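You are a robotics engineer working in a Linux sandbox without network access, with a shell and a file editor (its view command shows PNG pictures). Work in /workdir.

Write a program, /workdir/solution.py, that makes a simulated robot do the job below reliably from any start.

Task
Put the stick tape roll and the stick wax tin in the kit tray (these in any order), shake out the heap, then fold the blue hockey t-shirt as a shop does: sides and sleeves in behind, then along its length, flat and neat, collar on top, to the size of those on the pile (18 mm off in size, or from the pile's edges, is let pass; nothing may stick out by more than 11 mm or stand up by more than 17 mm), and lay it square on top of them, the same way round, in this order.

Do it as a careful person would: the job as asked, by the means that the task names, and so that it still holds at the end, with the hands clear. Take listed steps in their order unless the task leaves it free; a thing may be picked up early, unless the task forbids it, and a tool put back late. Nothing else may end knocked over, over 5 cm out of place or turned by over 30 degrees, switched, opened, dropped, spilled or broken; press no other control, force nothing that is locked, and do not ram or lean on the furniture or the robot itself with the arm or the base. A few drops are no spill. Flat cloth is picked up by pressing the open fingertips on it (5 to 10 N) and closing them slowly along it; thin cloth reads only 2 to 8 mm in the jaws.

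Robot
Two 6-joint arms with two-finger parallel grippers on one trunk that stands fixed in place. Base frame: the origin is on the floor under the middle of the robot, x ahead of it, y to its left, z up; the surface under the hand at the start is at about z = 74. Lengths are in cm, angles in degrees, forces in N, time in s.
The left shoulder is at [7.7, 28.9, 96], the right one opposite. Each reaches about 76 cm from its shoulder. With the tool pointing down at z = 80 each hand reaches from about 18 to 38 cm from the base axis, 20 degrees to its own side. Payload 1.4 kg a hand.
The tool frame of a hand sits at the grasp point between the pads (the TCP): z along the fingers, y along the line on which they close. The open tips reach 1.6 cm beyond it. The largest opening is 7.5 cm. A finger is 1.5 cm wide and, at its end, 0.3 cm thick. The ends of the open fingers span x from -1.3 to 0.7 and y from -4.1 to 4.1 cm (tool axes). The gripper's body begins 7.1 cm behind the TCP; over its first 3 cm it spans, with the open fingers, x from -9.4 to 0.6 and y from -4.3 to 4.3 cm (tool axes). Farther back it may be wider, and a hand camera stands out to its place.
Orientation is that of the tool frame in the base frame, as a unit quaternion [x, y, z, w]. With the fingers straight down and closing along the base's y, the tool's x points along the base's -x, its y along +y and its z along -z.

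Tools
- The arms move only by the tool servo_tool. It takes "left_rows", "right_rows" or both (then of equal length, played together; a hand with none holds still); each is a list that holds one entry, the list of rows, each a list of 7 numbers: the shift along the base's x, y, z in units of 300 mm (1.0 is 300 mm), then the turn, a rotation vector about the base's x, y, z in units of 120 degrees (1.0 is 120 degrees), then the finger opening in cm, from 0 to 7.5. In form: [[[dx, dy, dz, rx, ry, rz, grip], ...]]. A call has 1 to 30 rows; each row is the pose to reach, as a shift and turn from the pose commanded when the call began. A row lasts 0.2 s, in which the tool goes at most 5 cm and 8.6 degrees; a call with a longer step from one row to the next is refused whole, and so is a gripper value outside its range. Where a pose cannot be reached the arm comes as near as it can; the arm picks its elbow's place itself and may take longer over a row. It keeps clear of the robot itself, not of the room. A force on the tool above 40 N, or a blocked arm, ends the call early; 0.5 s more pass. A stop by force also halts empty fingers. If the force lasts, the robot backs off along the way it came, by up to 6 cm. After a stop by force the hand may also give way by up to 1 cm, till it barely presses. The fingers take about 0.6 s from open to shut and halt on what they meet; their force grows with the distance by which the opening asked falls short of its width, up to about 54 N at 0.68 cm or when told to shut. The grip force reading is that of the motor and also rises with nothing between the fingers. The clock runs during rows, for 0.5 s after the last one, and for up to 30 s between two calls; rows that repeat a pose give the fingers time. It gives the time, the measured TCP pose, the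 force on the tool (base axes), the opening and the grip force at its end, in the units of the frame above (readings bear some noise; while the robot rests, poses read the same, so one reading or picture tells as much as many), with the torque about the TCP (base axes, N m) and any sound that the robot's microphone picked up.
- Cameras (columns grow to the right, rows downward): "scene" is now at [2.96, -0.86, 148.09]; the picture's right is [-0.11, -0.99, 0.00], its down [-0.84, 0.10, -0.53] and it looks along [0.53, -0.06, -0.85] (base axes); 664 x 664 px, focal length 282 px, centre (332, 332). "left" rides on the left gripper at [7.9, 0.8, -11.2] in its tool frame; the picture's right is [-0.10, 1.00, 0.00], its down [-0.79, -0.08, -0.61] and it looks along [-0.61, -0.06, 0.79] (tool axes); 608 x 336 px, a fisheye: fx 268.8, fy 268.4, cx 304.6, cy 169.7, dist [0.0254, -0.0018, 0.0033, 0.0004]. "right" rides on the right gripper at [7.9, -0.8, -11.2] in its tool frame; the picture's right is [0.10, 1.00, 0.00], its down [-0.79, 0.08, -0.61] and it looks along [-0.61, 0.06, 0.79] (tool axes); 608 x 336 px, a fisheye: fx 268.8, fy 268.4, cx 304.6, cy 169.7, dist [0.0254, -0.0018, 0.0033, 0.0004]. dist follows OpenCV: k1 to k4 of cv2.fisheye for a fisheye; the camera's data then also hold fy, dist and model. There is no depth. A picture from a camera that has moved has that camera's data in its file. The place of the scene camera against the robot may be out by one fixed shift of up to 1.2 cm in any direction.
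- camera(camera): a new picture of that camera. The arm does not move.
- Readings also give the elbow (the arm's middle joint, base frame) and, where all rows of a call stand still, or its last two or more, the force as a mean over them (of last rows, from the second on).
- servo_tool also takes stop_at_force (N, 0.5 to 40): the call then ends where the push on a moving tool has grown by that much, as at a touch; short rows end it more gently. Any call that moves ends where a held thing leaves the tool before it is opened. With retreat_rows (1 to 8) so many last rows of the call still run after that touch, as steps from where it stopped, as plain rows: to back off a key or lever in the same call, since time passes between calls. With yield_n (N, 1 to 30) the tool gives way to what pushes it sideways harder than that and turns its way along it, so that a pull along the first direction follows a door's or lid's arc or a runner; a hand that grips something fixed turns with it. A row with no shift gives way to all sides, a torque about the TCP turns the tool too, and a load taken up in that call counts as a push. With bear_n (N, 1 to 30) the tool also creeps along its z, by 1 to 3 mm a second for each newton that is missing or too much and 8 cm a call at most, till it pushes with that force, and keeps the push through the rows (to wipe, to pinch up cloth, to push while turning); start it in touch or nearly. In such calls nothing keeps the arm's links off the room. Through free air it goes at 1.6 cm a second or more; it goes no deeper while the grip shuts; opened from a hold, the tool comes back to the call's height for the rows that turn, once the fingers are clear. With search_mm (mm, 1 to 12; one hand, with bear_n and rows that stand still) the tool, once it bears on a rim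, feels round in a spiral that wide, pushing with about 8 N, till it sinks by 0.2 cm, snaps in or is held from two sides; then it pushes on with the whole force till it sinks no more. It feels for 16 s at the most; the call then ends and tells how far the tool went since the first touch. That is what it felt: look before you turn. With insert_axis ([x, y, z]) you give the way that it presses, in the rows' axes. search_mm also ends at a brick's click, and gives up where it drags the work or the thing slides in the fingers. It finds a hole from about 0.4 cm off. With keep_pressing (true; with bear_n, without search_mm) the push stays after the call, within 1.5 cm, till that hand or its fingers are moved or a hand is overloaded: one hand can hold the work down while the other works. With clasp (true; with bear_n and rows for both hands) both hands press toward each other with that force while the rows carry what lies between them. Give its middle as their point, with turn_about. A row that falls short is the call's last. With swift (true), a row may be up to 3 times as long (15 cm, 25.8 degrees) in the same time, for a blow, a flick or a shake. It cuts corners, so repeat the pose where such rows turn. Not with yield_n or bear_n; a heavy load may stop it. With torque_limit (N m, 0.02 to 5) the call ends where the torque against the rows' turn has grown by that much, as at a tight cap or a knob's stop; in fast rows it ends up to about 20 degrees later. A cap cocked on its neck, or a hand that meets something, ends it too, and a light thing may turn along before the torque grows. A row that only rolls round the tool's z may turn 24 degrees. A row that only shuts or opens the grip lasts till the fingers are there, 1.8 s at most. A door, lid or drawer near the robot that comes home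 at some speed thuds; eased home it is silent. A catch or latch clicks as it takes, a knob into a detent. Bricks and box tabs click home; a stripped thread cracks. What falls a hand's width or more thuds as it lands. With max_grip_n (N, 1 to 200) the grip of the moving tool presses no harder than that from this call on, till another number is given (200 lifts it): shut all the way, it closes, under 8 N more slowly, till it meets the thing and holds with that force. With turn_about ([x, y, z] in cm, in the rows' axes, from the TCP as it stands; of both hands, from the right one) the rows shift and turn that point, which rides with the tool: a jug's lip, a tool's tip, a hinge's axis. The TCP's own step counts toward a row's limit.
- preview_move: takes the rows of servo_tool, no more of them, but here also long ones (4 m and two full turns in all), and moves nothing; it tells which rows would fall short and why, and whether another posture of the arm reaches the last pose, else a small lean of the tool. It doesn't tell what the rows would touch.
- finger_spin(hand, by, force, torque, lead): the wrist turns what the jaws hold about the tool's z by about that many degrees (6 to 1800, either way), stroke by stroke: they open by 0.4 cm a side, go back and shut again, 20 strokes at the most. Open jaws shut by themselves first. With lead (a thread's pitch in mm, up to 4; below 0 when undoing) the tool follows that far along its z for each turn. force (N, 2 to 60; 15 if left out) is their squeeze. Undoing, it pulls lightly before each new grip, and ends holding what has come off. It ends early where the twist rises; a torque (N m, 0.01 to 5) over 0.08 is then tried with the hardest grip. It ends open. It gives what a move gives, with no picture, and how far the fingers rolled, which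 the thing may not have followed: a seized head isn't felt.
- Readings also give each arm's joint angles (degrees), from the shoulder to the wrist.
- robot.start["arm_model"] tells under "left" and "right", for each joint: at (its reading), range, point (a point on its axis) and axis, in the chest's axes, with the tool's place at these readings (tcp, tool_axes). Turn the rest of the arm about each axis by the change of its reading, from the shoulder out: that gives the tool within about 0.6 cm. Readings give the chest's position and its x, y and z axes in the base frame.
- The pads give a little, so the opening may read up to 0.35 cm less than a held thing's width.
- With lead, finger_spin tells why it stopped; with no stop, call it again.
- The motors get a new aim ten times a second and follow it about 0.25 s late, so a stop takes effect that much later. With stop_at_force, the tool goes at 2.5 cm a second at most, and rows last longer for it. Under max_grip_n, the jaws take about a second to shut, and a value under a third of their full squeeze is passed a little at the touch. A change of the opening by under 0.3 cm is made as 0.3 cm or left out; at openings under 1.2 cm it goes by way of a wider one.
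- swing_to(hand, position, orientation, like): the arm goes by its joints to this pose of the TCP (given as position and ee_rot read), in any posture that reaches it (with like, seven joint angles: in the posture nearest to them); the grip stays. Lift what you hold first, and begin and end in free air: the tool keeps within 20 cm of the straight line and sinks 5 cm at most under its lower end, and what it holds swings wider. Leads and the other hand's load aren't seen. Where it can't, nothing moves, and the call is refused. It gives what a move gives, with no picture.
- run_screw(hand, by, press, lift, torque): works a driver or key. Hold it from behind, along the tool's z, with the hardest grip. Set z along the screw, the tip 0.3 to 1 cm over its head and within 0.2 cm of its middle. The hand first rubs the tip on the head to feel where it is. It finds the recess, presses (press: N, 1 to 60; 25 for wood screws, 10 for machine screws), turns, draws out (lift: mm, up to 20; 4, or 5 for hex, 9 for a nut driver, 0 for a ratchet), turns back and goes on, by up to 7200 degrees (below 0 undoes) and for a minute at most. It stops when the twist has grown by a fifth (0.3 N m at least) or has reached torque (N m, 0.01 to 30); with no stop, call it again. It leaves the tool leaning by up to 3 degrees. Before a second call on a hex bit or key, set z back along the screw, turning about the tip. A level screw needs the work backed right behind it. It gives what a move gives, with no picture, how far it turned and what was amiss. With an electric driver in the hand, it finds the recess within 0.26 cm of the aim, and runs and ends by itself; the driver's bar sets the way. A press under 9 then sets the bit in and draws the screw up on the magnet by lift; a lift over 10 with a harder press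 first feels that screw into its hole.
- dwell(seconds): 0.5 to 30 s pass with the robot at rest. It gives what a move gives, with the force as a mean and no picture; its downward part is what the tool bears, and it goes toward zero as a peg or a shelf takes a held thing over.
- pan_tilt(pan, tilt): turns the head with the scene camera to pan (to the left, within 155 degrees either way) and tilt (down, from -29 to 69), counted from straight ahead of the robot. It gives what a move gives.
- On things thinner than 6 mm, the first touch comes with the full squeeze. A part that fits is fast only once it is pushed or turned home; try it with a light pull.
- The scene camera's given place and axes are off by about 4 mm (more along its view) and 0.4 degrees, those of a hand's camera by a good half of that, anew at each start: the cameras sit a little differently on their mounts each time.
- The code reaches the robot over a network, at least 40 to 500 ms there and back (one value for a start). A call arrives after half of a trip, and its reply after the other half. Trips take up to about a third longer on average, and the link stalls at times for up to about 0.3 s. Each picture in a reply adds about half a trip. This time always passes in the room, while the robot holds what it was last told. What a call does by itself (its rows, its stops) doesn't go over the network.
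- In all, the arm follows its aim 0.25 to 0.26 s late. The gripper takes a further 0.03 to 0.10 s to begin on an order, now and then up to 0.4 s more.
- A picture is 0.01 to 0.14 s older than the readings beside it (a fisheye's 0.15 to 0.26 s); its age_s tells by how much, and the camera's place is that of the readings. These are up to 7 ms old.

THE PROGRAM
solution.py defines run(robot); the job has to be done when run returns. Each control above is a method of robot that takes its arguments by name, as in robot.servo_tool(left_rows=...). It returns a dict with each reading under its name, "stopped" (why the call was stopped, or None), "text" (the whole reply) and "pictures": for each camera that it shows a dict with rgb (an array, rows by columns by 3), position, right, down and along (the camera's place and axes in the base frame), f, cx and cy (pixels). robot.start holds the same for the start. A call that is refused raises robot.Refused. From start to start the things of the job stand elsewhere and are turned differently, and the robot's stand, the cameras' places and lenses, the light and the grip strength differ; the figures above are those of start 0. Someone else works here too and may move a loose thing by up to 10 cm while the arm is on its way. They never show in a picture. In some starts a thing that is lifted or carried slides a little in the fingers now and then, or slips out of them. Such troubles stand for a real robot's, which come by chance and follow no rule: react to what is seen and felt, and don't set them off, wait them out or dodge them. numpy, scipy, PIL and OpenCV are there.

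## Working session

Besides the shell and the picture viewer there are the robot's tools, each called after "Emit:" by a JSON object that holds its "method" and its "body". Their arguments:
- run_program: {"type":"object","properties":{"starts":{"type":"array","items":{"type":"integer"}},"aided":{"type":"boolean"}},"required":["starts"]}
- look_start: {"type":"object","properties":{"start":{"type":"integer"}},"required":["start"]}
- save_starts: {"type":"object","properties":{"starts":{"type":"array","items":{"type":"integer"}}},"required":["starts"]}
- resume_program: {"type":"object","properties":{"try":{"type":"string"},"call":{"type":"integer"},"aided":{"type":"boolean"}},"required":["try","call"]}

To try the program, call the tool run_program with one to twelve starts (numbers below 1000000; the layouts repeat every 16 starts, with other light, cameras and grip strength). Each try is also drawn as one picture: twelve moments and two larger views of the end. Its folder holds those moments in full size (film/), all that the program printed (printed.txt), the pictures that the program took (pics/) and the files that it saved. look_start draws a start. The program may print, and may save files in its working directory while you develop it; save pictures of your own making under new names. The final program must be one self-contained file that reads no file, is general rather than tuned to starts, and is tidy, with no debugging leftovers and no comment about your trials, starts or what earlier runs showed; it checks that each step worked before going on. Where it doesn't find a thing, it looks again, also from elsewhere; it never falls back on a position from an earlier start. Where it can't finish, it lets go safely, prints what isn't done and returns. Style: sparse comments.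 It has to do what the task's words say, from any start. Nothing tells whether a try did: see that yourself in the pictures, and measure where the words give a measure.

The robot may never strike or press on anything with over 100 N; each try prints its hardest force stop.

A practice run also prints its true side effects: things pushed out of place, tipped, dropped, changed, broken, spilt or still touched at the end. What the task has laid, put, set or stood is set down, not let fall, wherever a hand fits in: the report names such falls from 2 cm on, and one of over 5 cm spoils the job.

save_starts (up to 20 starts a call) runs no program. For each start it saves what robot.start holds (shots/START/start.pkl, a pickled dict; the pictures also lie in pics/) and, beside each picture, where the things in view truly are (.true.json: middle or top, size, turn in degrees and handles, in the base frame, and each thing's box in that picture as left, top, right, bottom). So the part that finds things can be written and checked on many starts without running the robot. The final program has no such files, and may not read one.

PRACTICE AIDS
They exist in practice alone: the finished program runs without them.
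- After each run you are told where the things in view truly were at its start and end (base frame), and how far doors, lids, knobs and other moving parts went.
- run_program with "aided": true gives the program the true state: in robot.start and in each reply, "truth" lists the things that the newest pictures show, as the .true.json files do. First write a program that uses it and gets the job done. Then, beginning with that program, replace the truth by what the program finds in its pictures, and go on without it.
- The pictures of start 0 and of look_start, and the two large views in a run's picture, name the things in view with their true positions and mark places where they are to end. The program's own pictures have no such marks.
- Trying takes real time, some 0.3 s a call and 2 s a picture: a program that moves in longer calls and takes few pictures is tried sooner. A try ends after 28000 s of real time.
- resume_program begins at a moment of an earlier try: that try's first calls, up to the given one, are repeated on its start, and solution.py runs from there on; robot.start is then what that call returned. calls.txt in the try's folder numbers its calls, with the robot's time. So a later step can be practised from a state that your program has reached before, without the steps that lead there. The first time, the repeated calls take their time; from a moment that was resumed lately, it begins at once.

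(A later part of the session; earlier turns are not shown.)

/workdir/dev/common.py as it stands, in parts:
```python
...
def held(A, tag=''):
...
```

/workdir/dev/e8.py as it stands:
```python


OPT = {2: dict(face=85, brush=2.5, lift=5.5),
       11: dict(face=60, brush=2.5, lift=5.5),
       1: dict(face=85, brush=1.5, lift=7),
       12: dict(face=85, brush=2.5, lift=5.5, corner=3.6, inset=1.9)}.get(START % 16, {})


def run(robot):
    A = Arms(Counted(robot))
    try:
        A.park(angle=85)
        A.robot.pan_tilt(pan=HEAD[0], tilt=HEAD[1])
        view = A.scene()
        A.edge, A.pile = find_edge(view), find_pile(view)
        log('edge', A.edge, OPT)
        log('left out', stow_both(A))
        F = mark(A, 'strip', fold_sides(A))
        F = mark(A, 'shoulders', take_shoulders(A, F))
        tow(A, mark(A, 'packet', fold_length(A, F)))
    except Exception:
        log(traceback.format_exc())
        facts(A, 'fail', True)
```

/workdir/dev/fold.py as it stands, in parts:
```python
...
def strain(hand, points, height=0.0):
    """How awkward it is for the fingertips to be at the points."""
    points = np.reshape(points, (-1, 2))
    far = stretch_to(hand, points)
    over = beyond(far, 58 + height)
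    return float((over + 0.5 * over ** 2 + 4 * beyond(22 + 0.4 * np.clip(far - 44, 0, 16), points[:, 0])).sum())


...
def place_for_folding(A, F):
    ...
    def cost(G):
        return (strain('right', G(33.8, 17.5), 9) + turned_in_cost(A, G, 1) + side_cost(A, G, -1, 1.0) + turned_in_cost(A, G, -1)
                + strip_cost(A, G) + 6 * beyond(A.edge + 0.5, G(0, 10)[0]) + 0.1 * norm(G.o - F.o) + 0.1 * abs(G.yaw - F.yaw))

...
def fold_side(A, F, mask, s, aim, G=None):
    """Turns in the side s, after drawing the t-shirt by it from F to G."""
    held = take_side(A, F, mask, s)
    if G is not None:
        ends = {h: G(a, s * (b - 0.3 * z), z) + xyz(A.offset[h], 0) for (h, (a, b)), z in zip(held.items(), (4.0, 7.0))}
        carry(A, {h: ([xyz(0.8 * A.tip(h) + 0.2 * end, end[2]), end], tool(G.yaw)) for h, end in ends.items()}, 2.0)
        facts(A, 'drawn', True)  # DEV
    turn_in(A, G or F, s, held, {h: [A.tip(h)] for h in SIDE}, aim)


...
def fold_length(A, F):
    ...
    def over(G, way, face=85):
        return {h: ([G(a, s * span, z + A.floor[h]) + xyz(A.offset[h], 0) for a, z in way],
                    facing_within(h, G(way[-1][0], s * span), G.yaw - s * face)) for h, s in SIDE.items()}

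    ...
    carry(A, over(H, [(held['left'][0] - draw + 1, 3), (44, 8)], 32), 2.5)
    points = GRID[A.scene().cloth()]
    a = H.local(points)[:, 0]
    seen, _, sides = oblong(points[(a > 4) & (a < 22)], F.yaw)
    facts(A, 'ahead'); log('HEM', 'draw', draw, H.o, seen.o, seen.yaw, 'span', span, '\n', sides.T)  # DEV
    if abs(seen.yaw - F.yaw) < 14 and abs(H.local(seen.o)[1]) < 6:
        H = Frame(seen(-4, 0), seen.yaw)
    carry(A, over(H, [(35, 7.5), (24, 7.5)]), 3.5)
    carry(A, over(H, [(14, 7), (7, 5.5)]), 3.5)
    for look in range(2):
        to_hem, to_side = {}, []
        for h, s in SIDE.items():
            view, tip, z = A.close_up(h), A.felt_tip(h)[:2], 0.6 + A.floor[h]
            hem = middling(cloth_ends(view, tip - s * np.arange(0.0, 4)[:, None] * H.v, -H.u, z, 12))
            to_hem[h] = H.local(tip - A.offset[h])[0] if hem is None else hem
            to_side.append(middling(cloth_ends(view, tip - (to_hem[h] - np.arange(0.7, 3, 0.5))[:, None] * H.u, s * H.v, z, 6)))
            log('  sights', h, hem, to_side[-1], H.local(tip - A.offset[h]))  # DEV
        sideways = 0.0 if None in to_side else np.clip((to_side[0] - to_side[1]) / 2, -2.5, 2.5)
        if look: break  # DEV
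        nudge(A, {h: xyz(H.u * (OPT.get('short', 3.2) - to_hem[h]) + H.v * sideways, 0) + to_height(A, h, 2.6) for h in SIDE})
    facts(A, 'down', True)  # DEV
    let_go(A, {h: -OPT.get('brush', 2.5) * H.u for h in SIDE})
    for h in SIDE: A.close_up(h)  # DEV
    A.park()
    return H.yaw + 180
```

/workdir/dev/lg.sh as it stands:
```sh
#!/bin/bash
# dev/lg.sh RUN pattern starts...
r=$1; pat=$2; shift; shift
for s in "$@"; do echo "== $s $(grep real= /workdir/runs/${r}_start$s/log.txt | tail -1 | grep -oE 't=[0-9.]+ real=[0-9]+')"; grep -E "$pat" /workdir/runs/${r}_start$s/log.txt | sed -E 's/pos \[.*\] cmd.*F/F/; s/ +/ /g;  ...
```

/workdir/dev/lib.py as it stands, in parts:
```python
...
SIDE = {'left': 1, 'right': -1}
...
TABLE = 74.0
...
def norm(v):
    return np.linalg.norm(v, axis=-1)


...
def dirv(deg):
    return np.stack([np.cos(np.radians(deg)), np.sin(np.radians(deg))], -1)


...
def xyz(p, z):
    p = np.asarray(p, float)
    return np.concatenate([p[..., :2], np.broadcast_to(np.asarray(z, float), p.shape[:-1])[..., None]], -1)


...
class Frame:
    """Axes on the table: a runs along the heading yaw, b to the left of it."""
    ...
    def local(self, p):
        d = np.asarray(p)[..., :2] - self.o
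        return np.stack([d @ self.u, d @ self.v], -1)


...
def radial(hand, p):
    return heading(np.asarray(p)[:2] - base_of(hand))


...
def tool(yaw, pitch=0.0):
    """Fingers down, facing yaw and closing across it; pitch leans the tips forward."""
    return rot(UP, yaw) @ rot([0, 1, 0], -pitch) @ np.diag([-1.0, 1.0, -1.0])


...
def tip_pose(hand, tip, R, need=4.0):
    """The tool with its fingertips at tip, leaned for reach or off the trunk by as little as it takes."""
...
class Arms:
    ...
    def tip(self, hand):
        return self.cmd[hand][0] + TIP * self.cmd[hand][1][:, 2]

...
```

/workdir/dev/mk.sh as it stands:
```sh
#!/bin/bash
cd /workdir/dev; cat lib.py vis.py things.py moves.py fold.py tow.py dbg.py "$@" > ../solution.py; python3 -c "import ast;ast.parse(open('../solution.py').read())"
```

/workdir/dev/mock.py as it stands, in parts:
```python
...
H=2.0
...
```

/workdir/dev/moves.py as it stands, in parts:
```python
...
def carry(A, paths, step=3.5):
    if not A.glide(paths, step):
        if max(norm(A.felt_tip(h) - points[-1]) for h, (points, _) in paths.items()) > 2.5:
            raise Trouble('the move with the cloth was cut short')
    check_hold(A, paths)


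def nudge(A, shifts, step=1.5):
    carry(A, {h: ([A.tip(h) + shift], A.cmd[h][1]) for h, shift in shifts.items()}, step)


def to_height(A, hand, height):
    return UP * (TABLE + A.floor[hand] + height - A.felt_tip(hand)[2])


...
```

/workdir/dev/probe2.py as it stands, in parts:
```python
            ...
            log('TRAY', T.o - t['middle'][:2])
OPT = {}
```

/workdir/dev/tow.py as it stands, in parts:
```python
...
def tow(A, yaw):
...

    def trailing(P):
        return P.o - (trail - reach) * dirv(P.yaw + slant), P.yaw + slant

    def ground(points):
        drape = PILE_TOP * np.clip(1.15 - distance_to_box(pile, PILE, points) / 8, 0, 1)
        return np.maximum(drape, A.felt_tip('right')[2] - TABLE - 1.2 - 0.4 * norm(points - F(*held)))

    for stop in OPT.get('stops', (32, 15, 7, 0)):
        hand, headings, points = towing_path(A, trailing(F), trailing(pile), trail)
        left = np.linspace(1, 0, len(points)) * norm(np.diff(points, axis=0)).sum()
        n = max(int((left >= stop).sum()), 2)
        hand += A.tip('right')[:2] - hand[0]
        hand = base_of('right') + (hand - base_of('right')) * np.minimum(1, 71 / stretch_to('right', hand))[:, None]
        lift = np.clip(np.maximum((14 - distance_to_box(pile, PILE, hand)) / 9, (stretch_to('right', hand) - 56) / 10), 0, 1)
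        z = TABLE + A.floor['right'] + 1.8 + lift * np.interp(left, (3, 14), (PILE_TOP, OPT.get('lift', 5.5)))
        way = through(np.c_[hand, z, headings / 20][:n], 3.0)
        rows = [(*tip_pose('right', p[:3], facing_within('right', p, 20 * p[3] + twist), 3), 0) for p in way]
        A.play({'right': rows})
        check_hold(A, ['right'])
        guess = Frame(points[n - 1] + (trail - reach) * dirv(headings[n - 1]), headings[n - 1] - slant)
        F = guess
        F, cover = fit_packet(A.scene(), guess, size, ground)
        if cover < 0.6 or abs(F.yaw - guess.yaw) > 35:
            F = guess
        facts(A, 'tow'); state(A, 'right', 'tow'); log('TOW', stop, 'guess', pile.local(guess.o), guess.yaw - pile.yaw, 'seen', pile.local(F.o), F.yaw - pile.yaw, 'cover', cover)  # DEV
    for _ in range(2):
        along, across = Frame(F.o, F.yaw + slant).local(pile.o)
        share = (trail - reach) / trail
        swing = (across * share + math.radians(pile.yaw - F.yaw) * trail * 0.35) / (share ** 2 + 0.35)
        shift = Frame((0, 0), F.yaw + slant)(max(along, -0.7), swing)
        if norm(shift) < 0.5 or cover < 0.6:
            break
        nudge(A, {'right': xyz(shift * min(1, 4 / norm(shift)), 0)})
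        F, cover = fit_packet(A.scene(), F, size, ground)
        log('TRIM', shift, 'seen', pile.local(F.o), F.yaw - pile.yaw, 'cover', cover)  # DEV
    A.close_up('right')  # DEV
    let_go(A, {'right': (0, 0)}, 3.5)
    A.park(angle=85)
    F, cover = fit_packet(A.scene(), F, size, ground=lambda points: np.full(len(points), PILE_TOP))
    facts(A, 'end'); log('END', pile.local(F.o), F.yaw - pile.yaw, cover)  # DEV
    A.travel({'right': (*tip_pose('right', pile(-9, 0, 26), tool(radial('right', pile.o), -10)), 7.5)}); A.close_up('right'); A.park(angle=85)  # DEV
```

View /workdir/v/b.png

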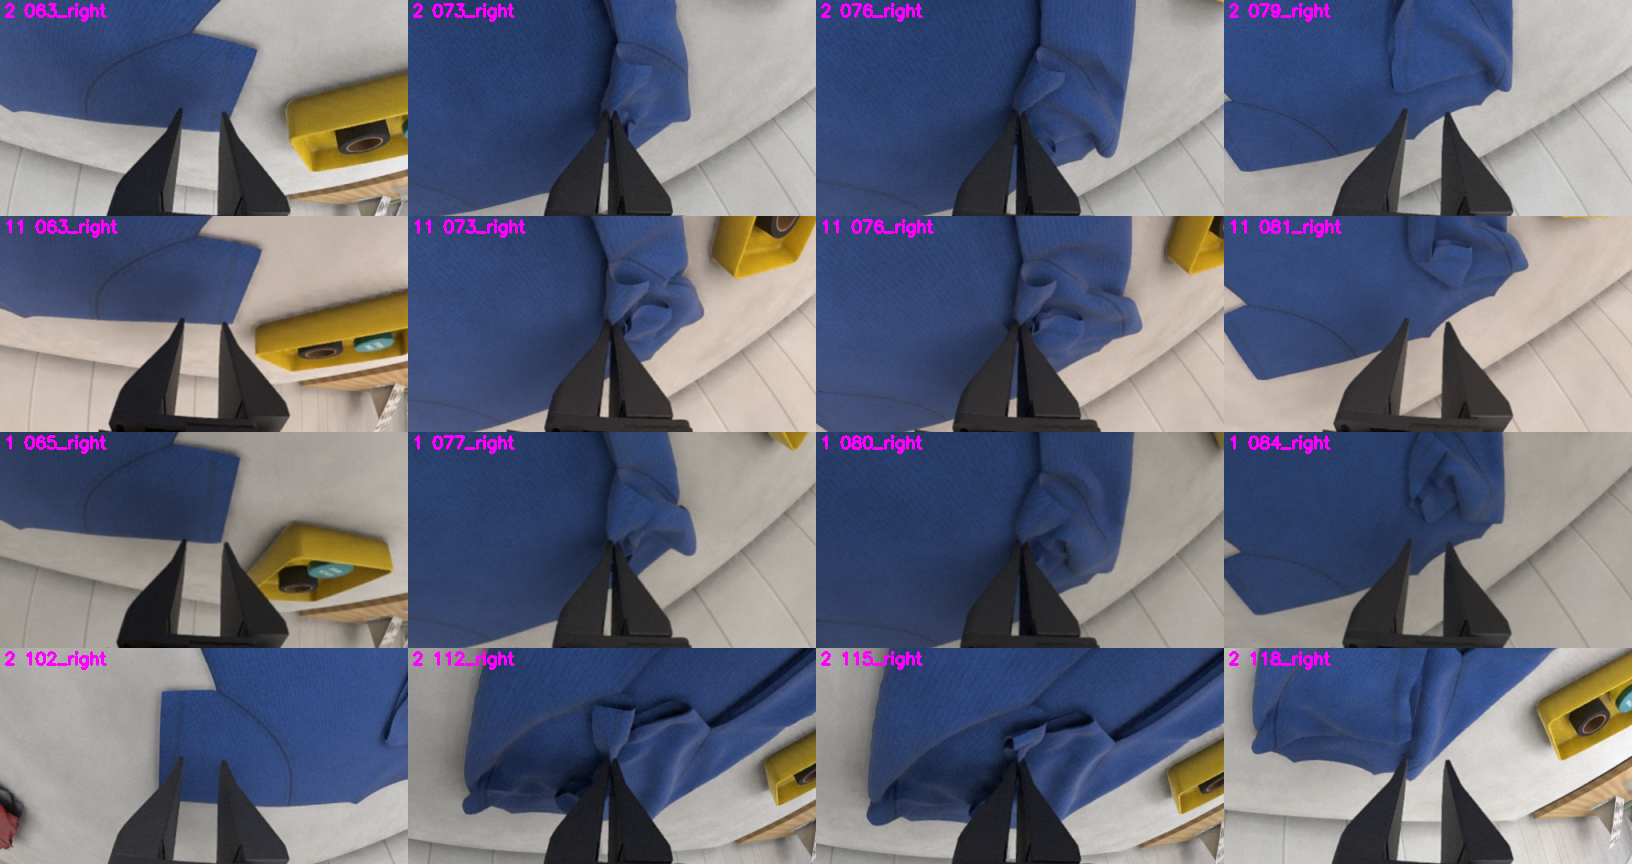

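```bash
cd /workdir; python3 - <<'E'
f='dev/fold.py'; s=open(f).read()
s=s.replace("ends = {h: G(a, s * (b - 0.3 * z), z) + xyz(A.offset[h], 0) for (h, (a, b)), z in zip(held.items(), (4.0, 7.0))}",
"ends = {h: G(a, s * (b - 0.22 * z), z) + xyz(A.offset[h], 0) for (h, (a, b)), z in zip(held.items(), (4.0, 11.5))}")
s=s.replace("strain('right', G(33.8, 17.5), 9)","strain('right', G(33.8, 19.4), 13)").replace("0.1 * abs(G.yaw - F.yaw))","0.25 * abs(G.yaw - F.yaw))")
s=s.replace("""        nudge(A, {h: xyz(H.u * (OPT.get('short', 3.2) - to_hem[h]) + H.v * sideways, 0) + to_height(A, h, 2.6) for h in SIDE})
""","""        ends = {h: A.tip(h) + xyz(H.u * (OPT.get('short', 3.2) - to_hem[h]) + H.v * sideways, 0) for h in SIDE}
        carry(A, {h: ([end, end + to_height(A, h, 2.8)], A.cmd[h][1]) for h, end in ends.items()}, 1.5)
""")
s=s.replace("carry(A, over(H, [(14, 7), (7, 5.5)]), 3.5)","carry(A, over(H, [(14, 8), (6.5, 7.5)]), 3.5)")
open(f,'w').write(s)
f='dev/tow.py'; s=open(f).read()
s=s.replace("""    def trailing(P):
        return P.o - (trail - reach) * dirv(P.yaw + slant), P.yaw + slant
""","""    goal = Frame(pile(0.5, 0), pile.yaw + 1.6)

    def trailing(P, lead=0.0):
        return P(*held) + trail * dirv(P.yaw + slant - lead), P.yaw + slant - lead
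""")
s=s.replace("trailing(F), trailing(pile), trail)","trailing(F), trailing(goal, 3.5), trail)")
s=s.replace(".local(pile.o)\n        share",".local(goal.o)\n        share").replace("math.radians(pile.yaw - F.yaw)","math.radians(goal.yaw - F.yaw)")
s=s.replace("""        shift = Frame((0, 0), F.yaw + slant)(max(along, -0.7), swing)
        if norm(shift) < 0.5 or cover < 0.6:
""","""        shift = Frame((0, 0), F.yaw + slant)(np.clip(0.8 * along, -2.5, 0.0), 0.8 * swing)
        if norm(shift) < 0.5 or cover < 0.6:
""")
s=s.replace("pile.local(guess.o), guess.yaw - pile.yaw","goal.local(guess.o), guess.yaw - goal.yaw").replace("pile.local(F.o), F.yaw - pile.yaw","goal.local(F.o), F.yaw - goal.yaw")
s=s.replace("tip_pose('right', pile(-9, 0, 26), tool(radial('right', pile.o), -10))","tip_pose('right', xyz(pile.o + 2 * dirv(radial('right', pile.o)), TABLE + 20), tool(radial('right', pile.o), -10))")
open(f,'w').write(s)
f='dev/e8.py'; s=open(f).read()
s="\n\nOPT = {}\n"+s[s.index("\n\ndef run"):]
open(f,'w').write(s)
E
dev/mk.sh e8.py; (python3 dev/mock.py 9 11 > /tmp/m1.txt 2>&1 &) ; python3 dev/mock.py 12 15 1 > /tmp/m2.txt 2>&1; cat /tmp/m1.txt /tmp/m2.txt | cut -c1-170 | head -70; W=170 dev/lg.sh mock '!|Error|Trouble|place|FIT 1|HEM' 1 9 11 12 15
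```

```text
  t=141 right row 13/30 margin -1.6 p [ 19.9 -23.2  77.4] q [ 18.   9. 150.  37.  84. 114.] dq 11
  t=141 right row 14/30 margin -7.2 p [ 19.8 -23.1  77.4] q [ 21.   9. 150.  39.  83. 125.] dq 11
  t=141 right row 15/30 margin -18.6 p [ 19.8 -22.9  77.4] q [ 24.   9. 150.  40.  83. 137.] dq 11
  t=141 right row 16/30 margin -30.0 p [ 19.7 -22.7  77.3] q [ 28.  10. 150.  42.  82. 148.] dq 11
  t=142 right row 17/30 margin -41.3 p [ 19.6 -22.6  77.3] q [ 31.  11. 149.  44.  83. 159.] dq 11
  t=142 right row 18/30 margin -52.3 p [ 19.5 -22.4  77.3] q [ 34.  13. 147.  46.  83. 170.] dq 11
  t=142 right row 19/30 margin -61.1 p [ 19.4 -22.3  77.3] q [  37.   15.  146.   47.   84. -179.] dq 349
  t=142 right row 20/30 margin -50.9 p [ 19.4 -22.1  77.3] q [  39.   17.  144.   49.   85. -169.] dq 10
  t=142 right row 21/30 margin -41.1 p [ 19.3 -22.   77.2] q [  41.   19.  141.   51.   86. -159.] dq 10
  t=143 right row 22/30 margin -31.8 p [ 19.2 -21.8  77.2] q [  42.   22.  139.   53.   88. -150.] dq 9
  t=143 right row 23/30 margin -22.9 p [ 19.1 -21.6  77.2] q [  43.   25.  137.   54.   89. -141.] dq 9
  t=143 right row 24/30 margin -14.4 p [ 19.  -21.5  77.2] q [  44.   27.  134.   56.   91. -132.] dq 8
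  t=143 right row 25/30 margin -6.3 p [ 18.9 -21.3  77.1] q [  44.   30.  132.   57.   93. -124.] dq 8
  t=143 right row 26/30 margin -1.3 p [ 18.9 -21.2  77.1] q [  44.   32.  130.   58.   94. -116.] dq 8
  t=145 right row 3/30 margin -3.3 p [ 15.7 -17.   76.9] q [  51.   40.  121.   67.  105. -121.] dq 4
  t=146 right row 4/30 margin -6.5 p [ 15.1 -16.3  77. ] q [  52.   37.  124.   64.  107. -124.] dq 3
  t=146 right row 5/30 margin -7.3 p [ 15.2 -13.6  77. ] q [  56.   40.  117.   68.  107. -125.] dq 7
  t=146 right row 6/30 margin -4.2 p [ 16.  -10.6  76.9] q [  59.   47.  104.   76.  107. -122.] dq 12
  t=146 right row 7/30 margin -2.0 p [16.3 -9.9 77. ] q [  56.   44.  107.   71.  111. -120.] dq 5
  t=149 right row 20/30 margin -2.1 p [15.1 -1.3 77.1] q [ 63.  49.  93.  68. 122. -90.] dq 5
  t=149 right row 21/30 margin -7.8 p [13.9 -2.  77. ] q [ 65.  49.  94.  70. 121. -94.] dq 4
  t=149 right row 22/30 margin -13.6 p [12.7 -2.8 77.1] q [ 66.  44. 102.  64. 122. -96.] dq 8
  t=149 right row 23/30 margin -19.3 p [11.4 -3.7 77.1] q [ 67.  40. 109.  58. 123. -98.] dq 7
  t=150 right row 24/30 margin -23.0 p [10.6 -4.9 77.1] q [  67.   36.  115.   55.  123. -101.] dq 6
  t=150 right row 25/30 margin -26.7 p [ 9.8 -6.1 77.1] q [  67.   32.  121.   51.  124. -105.] dq 6
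  t=150 right row 26/30 margin -30.0 p [ 9.3 -6.7 77.2] q [ 72.  26. 128.  43. 119. -98.] dq 8
  t=150 right row 27/30 margin -30.0 p [ 8.8 -7.2 77.3] q [ 77.  20. 134.  36. 113. -92.] dq 7
  t=150 right row 28/30 margin -30.0 p [ 8.4 -7.8 77.3] q [ 83.  15. 139.  30. 106. -86.] dq 7
  t=151 right row 29/30 margin -30.0 p [ 7.9 -8.4 77.4] q [ 90.  12. 143.  26.  98. -79.] dq 8
  t=151 right row 0/30 margin -30.0 p [ 7.4 -8.9 77.5] q [ 98.  11. 146.  22.  90. -73.] dq 8
  t=152 right row 1/30 margin -30.0 p [  6.8 -10.3  77.5] q [100.   8. 150.  22.  90. -75.] dq 4
  t=152 right row 2/30 margin -30.0 p [  6.1 -11.6  77.5] q [103.   6. 153.  21.  90. -76.] dq 3
  t=152 right row 3/30 margin -30.0 p [  5.5 -12.9  77.5] q [106.   3. 157.  21.  90. -77.] dq 3
  t=152 right row 4/30 margin -30.0 p [  4.9 -14.2  77.5] q [110.  -0. 160.  20.  90. -77.] dq 4
  t=152 right row 5/30 margin -30.0 p [  5.  -15.7  77.5] q [112.  -4. 163.  21.  90. -80.] dq 4
  t=153 right row 6/30 margin -30.0 p [  5.1 -17.2  77.5] q [114.  -9. 167.  22.  90. -82.] dq 4
  t=153 right row 7/30 margin -30.0 p [  5.3 -20.1  77.5] q [120. -18. 173.  25.  90. -79.] dq 10
  t=153 right row 8/30 margin -30.0 p [  5.6 -23.1  77.5] q [130. -30. 177.  33.  90. -69.] dq 12
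  t=153 right row 9/30 margin -37.6 p [  5.6 -23.6  77.4] q [148. -42. 181.  37.  84. -50.] dq 18
  t=153 right row 10/30 margin -65.4 p [  5.7 -24.   77.3] q [175. -42. 183.  38.  75. -22.] dq 29
  t=154 right row 11/30 margin -45.9 p [  5.8 -24.5  77.2] q [-156.  -19.  182.   27.   70.   10.] dq 331
  t=154 right row 12/30 margin -30.0 p [  5.9 -25.   77.1] q [-137.    5.  178.   20.   69.   32.] dq 23
  t=154 right row 13/30 margin -30.0 p [  5.9 -25.5  76.9] q [-126.   20.  171.   21.   70.   45.] dq 16
  t=154 right row 14/30 margin -30.0 p [  6.  -25.9  76.8] q [-120.   32.  165.   25.   71.   54.] dq 12
  t=154 right row 15/30 margin -30.0 p [  6.1 -26.4  76.7] q [-116.   42.  158.   31.   72.   60.] dq 10
  t=155 right row 16/30 margin -27.4 p [  6.1 -26.9  76.6] q [-114.   51.  151.   37.   73.   64.] dq 9
  t=155 right row 17/30 margin -22.5 p [  6.2 -27.3  76.5] q [-112.   59.  144.   44.   74.   68.] dq 8
  t=155 right row 18/30 margin -20.3 p [  6.4 -27.4  76.5] q [-102.   59.  144.   43.   76.   69.] dq 10
  t=155 right row 19/30 margin -19.3 p [  6.6 -27.4  76.5] q [-92.  58. 145.  43.  78.  70.] dq 10
  t=155 right row 20/30 margin -19.5 p [  6.8 -27.4  76.5] q [-82.  57. 145.  43.  80.  71.] dq 10
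  t=156 right row 21/30 margin -21.0 p [  7.  -27.4  76.5] q [-72.  56. 145.  44.  82.  72.] dq 10
  t=156 right row 22/30 margin -23.6 p [  7.3 -27.4  76.5] q [-62.  55. 145.  44.  84.  73.] dq 10
  t=156 right row 23/30 margin -27.3 p [  7.5 -27.5  76.5] q [-53.  55. 144.  45.  85.  74.] dq 9
  t=156 right row 24/30 margin -28.2 p [  7.7 -27.5  76.6] q [-44.  54. 144.  46.  86.  75.] dq 9
  t=156 right row 25/30 margin -20.6 p [  7.9 -27.5  76.6] q [-35.  53. 143.  47.  86.  76.] dq 9
  t=157 right row 26/30 margin -14.0 p [  8.1 -27.5  76.6] q [-27.  53. 141.  49.  86.  77.] dq 8
  t=157 right row 27/30 margin -8.2 p [  8.3 -27.5  76.6] q [-19.  52. 140.  50.  86.  78.] dq 8
  t=157 right row 28/30 margin -3.6 p [  8.5 -27.6  76.6] q [-12.  52. 139.  51.  85.  78.] dq 7
  t=175 right row 4/29 margin -5.8 p [  9.2 -63.6  77.5] q [-91.  26. 124.  30.  90. 124.] dq 9
  t=176 right row 5/29 margin -14.8 p [  9.3 -63.6  77.5] q [-90.  25. 125.  30.  90. 133.] dq 9
  t=176 right row 6/29 margin -24.0 p [  9.5 -63.5  77.5] q [-89.  24. 126.  29.  90. 142.] dq 9
  t=176 right row 7/29 margin -33.4 p [  9.6 -63.5  77.5] q [-87.  24. 127.  29.  90. 151.] dq 9
  t=176 right row 8/29 margin -42.9 p [  9.8 -63.4  77.5] q [-86.  23. 128.  28.  90. 161.] dq 9
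  t=176 right row 9/29 margin -52.4 p [  9.9 -63.4  77.5] q [-85.  23. 129.  28.  90. 170.] dq 10
  t=177 right row 10/29 margin -62.0 p [ 10.1 -63.3  77.5] q [-83.  23. 129.  28.  90. 180.] dq 10
  t=177 right row 11/29 margin -52.4 p [ 10.2 -63.3  77.5] q [ -81.   23.  129.   28.   90. -170.] dq 350
  t=177 right row 12/29 margin -42.9 p [ 10.4 -63.2  77.5] q [ -80.   23.  128.   28.   90. -161.] dq 10
  t=177 right row 13/29 margin -33.4 p [ 10.6 -63.2  77.5] q [ -79.   24.  128.   29.   90. -151.] dq 9
  t=177 right row 14/29 margin -24.0 p [ 10.7 -63.1  77.5] q [ -77.   24.  127.   29.   90. -142.] dq 9
  t=178 right row 15/29 margin -14.8 p [ 10.9 -63.1  77.5] q [ -76.   25.  126.   29.   90. -133.] dq 9
== 1 t=243.6 real=32
place [29.5 -3.2] -17.0 26.64 (22, np.float64(9.24))
FIT 1 [30. -4.7] -14.5 0.49
HEM draw 17 [22. -5.4] [25.7 -7.5] -9.9 span 9.43 
== 9 t=221.8 real=29
place [26.2 -2.5] -4.0 4.85 (16, np.float64(2.79))
FIT 1 [24.6 -2.8] -4.5 0.72
HEM draw 15 [25.2 -3.6] [29.2 -5.4] -0.54 span 9.11 
== 11 t=243.6 real=31
place [26. -3.2] -2.0 6.15 (16, np.float64(2.4))
FIT 1 [24.1 -4.3] -0.25 0.83
HEM draw 16 [24.1 -6.1] [28.2 -8.9] 9.02 span 9.31 
== 12 t=277.8 real=36
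place [28.2 -5.5] -6.0 22.62 (20, np.float64(4.94))
FIT 1 [25.5 -5.5] -6.5 0.94
HEM draw 17 [23.7 -8.3] [27.7 -8.4] -5.3 span 10.41 
== 15 t=267.0 real=35
place [30. -5.5] -13.0 23.58 (24, np.float64(3.89))
FIT 1 [26. -5.2] -11.0 1.44
HEM draw 18 [21.9 -3.7] [26.1 -3.7] -15.39 span 9.69 
```

```bash
cd /workdir; ls -d runs/009* runs/008* runs/007*; sed -n '/^def heap/,/^def [a-gi-z]/p' dev_old1/e6.py | head -120; sed -n '/^def stretch/,/^def /p' dev_old1/common.py; sed -n '/^def shake/,/^def /p' dev_old1/moves.py
```

```text
runs/007_start1
runs/007_start11
runs/007_start15
runs/007_start2
runs/007_start4
runs/007_start9
runs/008_start0
runs/008_start1
runs/008_start10
runs/008_start11
runs/008_start13
runs/008_start15
runs/008_start18
runs/008_start2
runs/008_start3
runs/008_start5
runs/008_start6
runs/008_start8
runs/009_start1
runs/009_start11
runs/009_start18
runs/009_start2
runs/009_start27
runs/009_start8
def heap(A):
    E = A.edge
    V = A.scene()
    pile_y = GRID[blobs(V.plan('red', TABLE + 4))[0]][:, 1].max()
    pts = GRID[blobs(V.plan('blue', TABLE + 2))[0]]
    h = 'left' if START == 13 else 'right'
    c = pts.mean(0)
    p = pts[np.argmax(np.linalg.norm(pts - c, axis=1) - 2 * np.maximum(np.linalg.norm(pts - base_of(h), axis=1) - 52, 0))]
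    d = unit(p - c)
    grab(A, {h: (p - 2.5 * d, heading(d))}, opening=5, z=TABLE + 1)
    for it in range(2):
        s = SIDE[h]
        o = 'left' if h == 'right' else 'right'
        top = np.array([E + 11, -s * 20.0 - 4, 134])
        t = tip_of(A, h)
        A.play({h: trace(A, h, through([t, xyz(0.5 * (t + top), 112), top]), radial(h, top)), o: A.travel_rows(o, *A.park_pose(o))})
        shake(A, [h])
        end = np.array([E + 10, s * 34.0 - 4, 88])
        glide(A, {h: ([xyz(0.25 * top + 0.75 * end, 95), end], radial(h, end))})
        V = held(A, 'streak')
        pts = GRID[blobs(V.plan('blue', TABLE + 0.5))[0]]
        pts = pts[(pts[:, 0] > E) & (s * (pts[:, 1] - end[1]) < -8)]
        tail = pts[np.argmax(np.linalg.norm(pts - end[:2], axis=1))]
        d = unit(tail - pts[np.linalg.norm(pts - tail, axis=1) < 5].mean(0))
        log('tail', tail, d)
        grab(A, {o: (tail - 1.8 * d, heading(-d))}, opening=4)
        if it < 1:
            A.play({h: [(*A.cmd[h], 5.0)]})
            h = o
    yc = float(np.clip(pile_y + 25, -22, -16))
    L = stretch(A, 52, yc, 118, 44, 64)
    held(A, 'both')
    glide(A, {h: ([np.array([68, yc + s * L / 2, 112]), np.array([E + 8, yc + s * L / 2, 81]), np.array([E + 3, yc + s * L / 2, 76])], 0) for h, s in SIDE.items()})
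    release(A, list(SIDE))
    A.park()
    held(A, 'diag')


def run(robot):
def stretch(A, x, yc, z, start, most, dz=0):
    pts = {h: np.array([x, yc + s * start / 2, z - s * dz / 2]) for h, s in SIDE.items()}
    glide(A, {h: ([xyz(0.5 * (tip_of(A, h) + p), 0.25 * tip_of(A, h)[2] + 0.75 * p[2]), p], radial(h, p)) for h, p in pts.items()})
    shake(A, SIDE)
    for h in SIDE: state(A, h, 'slack')
    glide(A, {h: ([np.array([x, yc + s * most / 2, z - s * dz / 2])], None) for h, s in SIDE.items()}, step=1.0, stop_at_force=9)
    for h in SIDE: state(A, h, 'taut')
    L = np.linalg.norm(tip_of(A, 'left') - tip_of(A, 'right'))
    log('TAUT', L, A.last['stopped'])
    return tip_of(A, 'left')[1] - tip_of(A, 'right')[1] - 2.0


PSI = {2: 17, 4: 17, 11: 0, 12: 24, 9: 2, 7: -18, 1: 27, 15: 12, 3: 5}
PILE = {1: (45.4, -72.9), 2: (44.4, -66.2), 3: (50.2, -67.1), 4: (43.6, -63.6), 11: (40.8, -61), 12: (48.1, -62.2), 15: (38.1, -81.1)}


class Frame:
    def __init__(self, origin, yaw):
        self.o, self.yaw, self.u, self.v = np.array(origin, float), yaw, dirv(yaw), dirv(yaw + 90)

    def __call__(self, a, b, z=None):
        p = self.o + a * self.u + b * self.v
        return p if z is None else xyz(p, z)

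    def local(self, p):
        d = np.asarray(p)[..., :2] - self.o
        return np.stack([d @ self.u, d @ self.v], -1)


def blue_points(A, V, z=TABLE + 0.6):
def shake(A, hands, depth=9.0):
    A.play({h: [(A.cmd[h][0] - [0, 0, depth * k], A.cmd[h][1], 0) for k in (1, 1, 0, 0, 1, 1, 0, 0, 0, 0)] for h in hands}, swift=True)


def pinch(A, spec, opening=3.5, force=6, z=TABLE):
```

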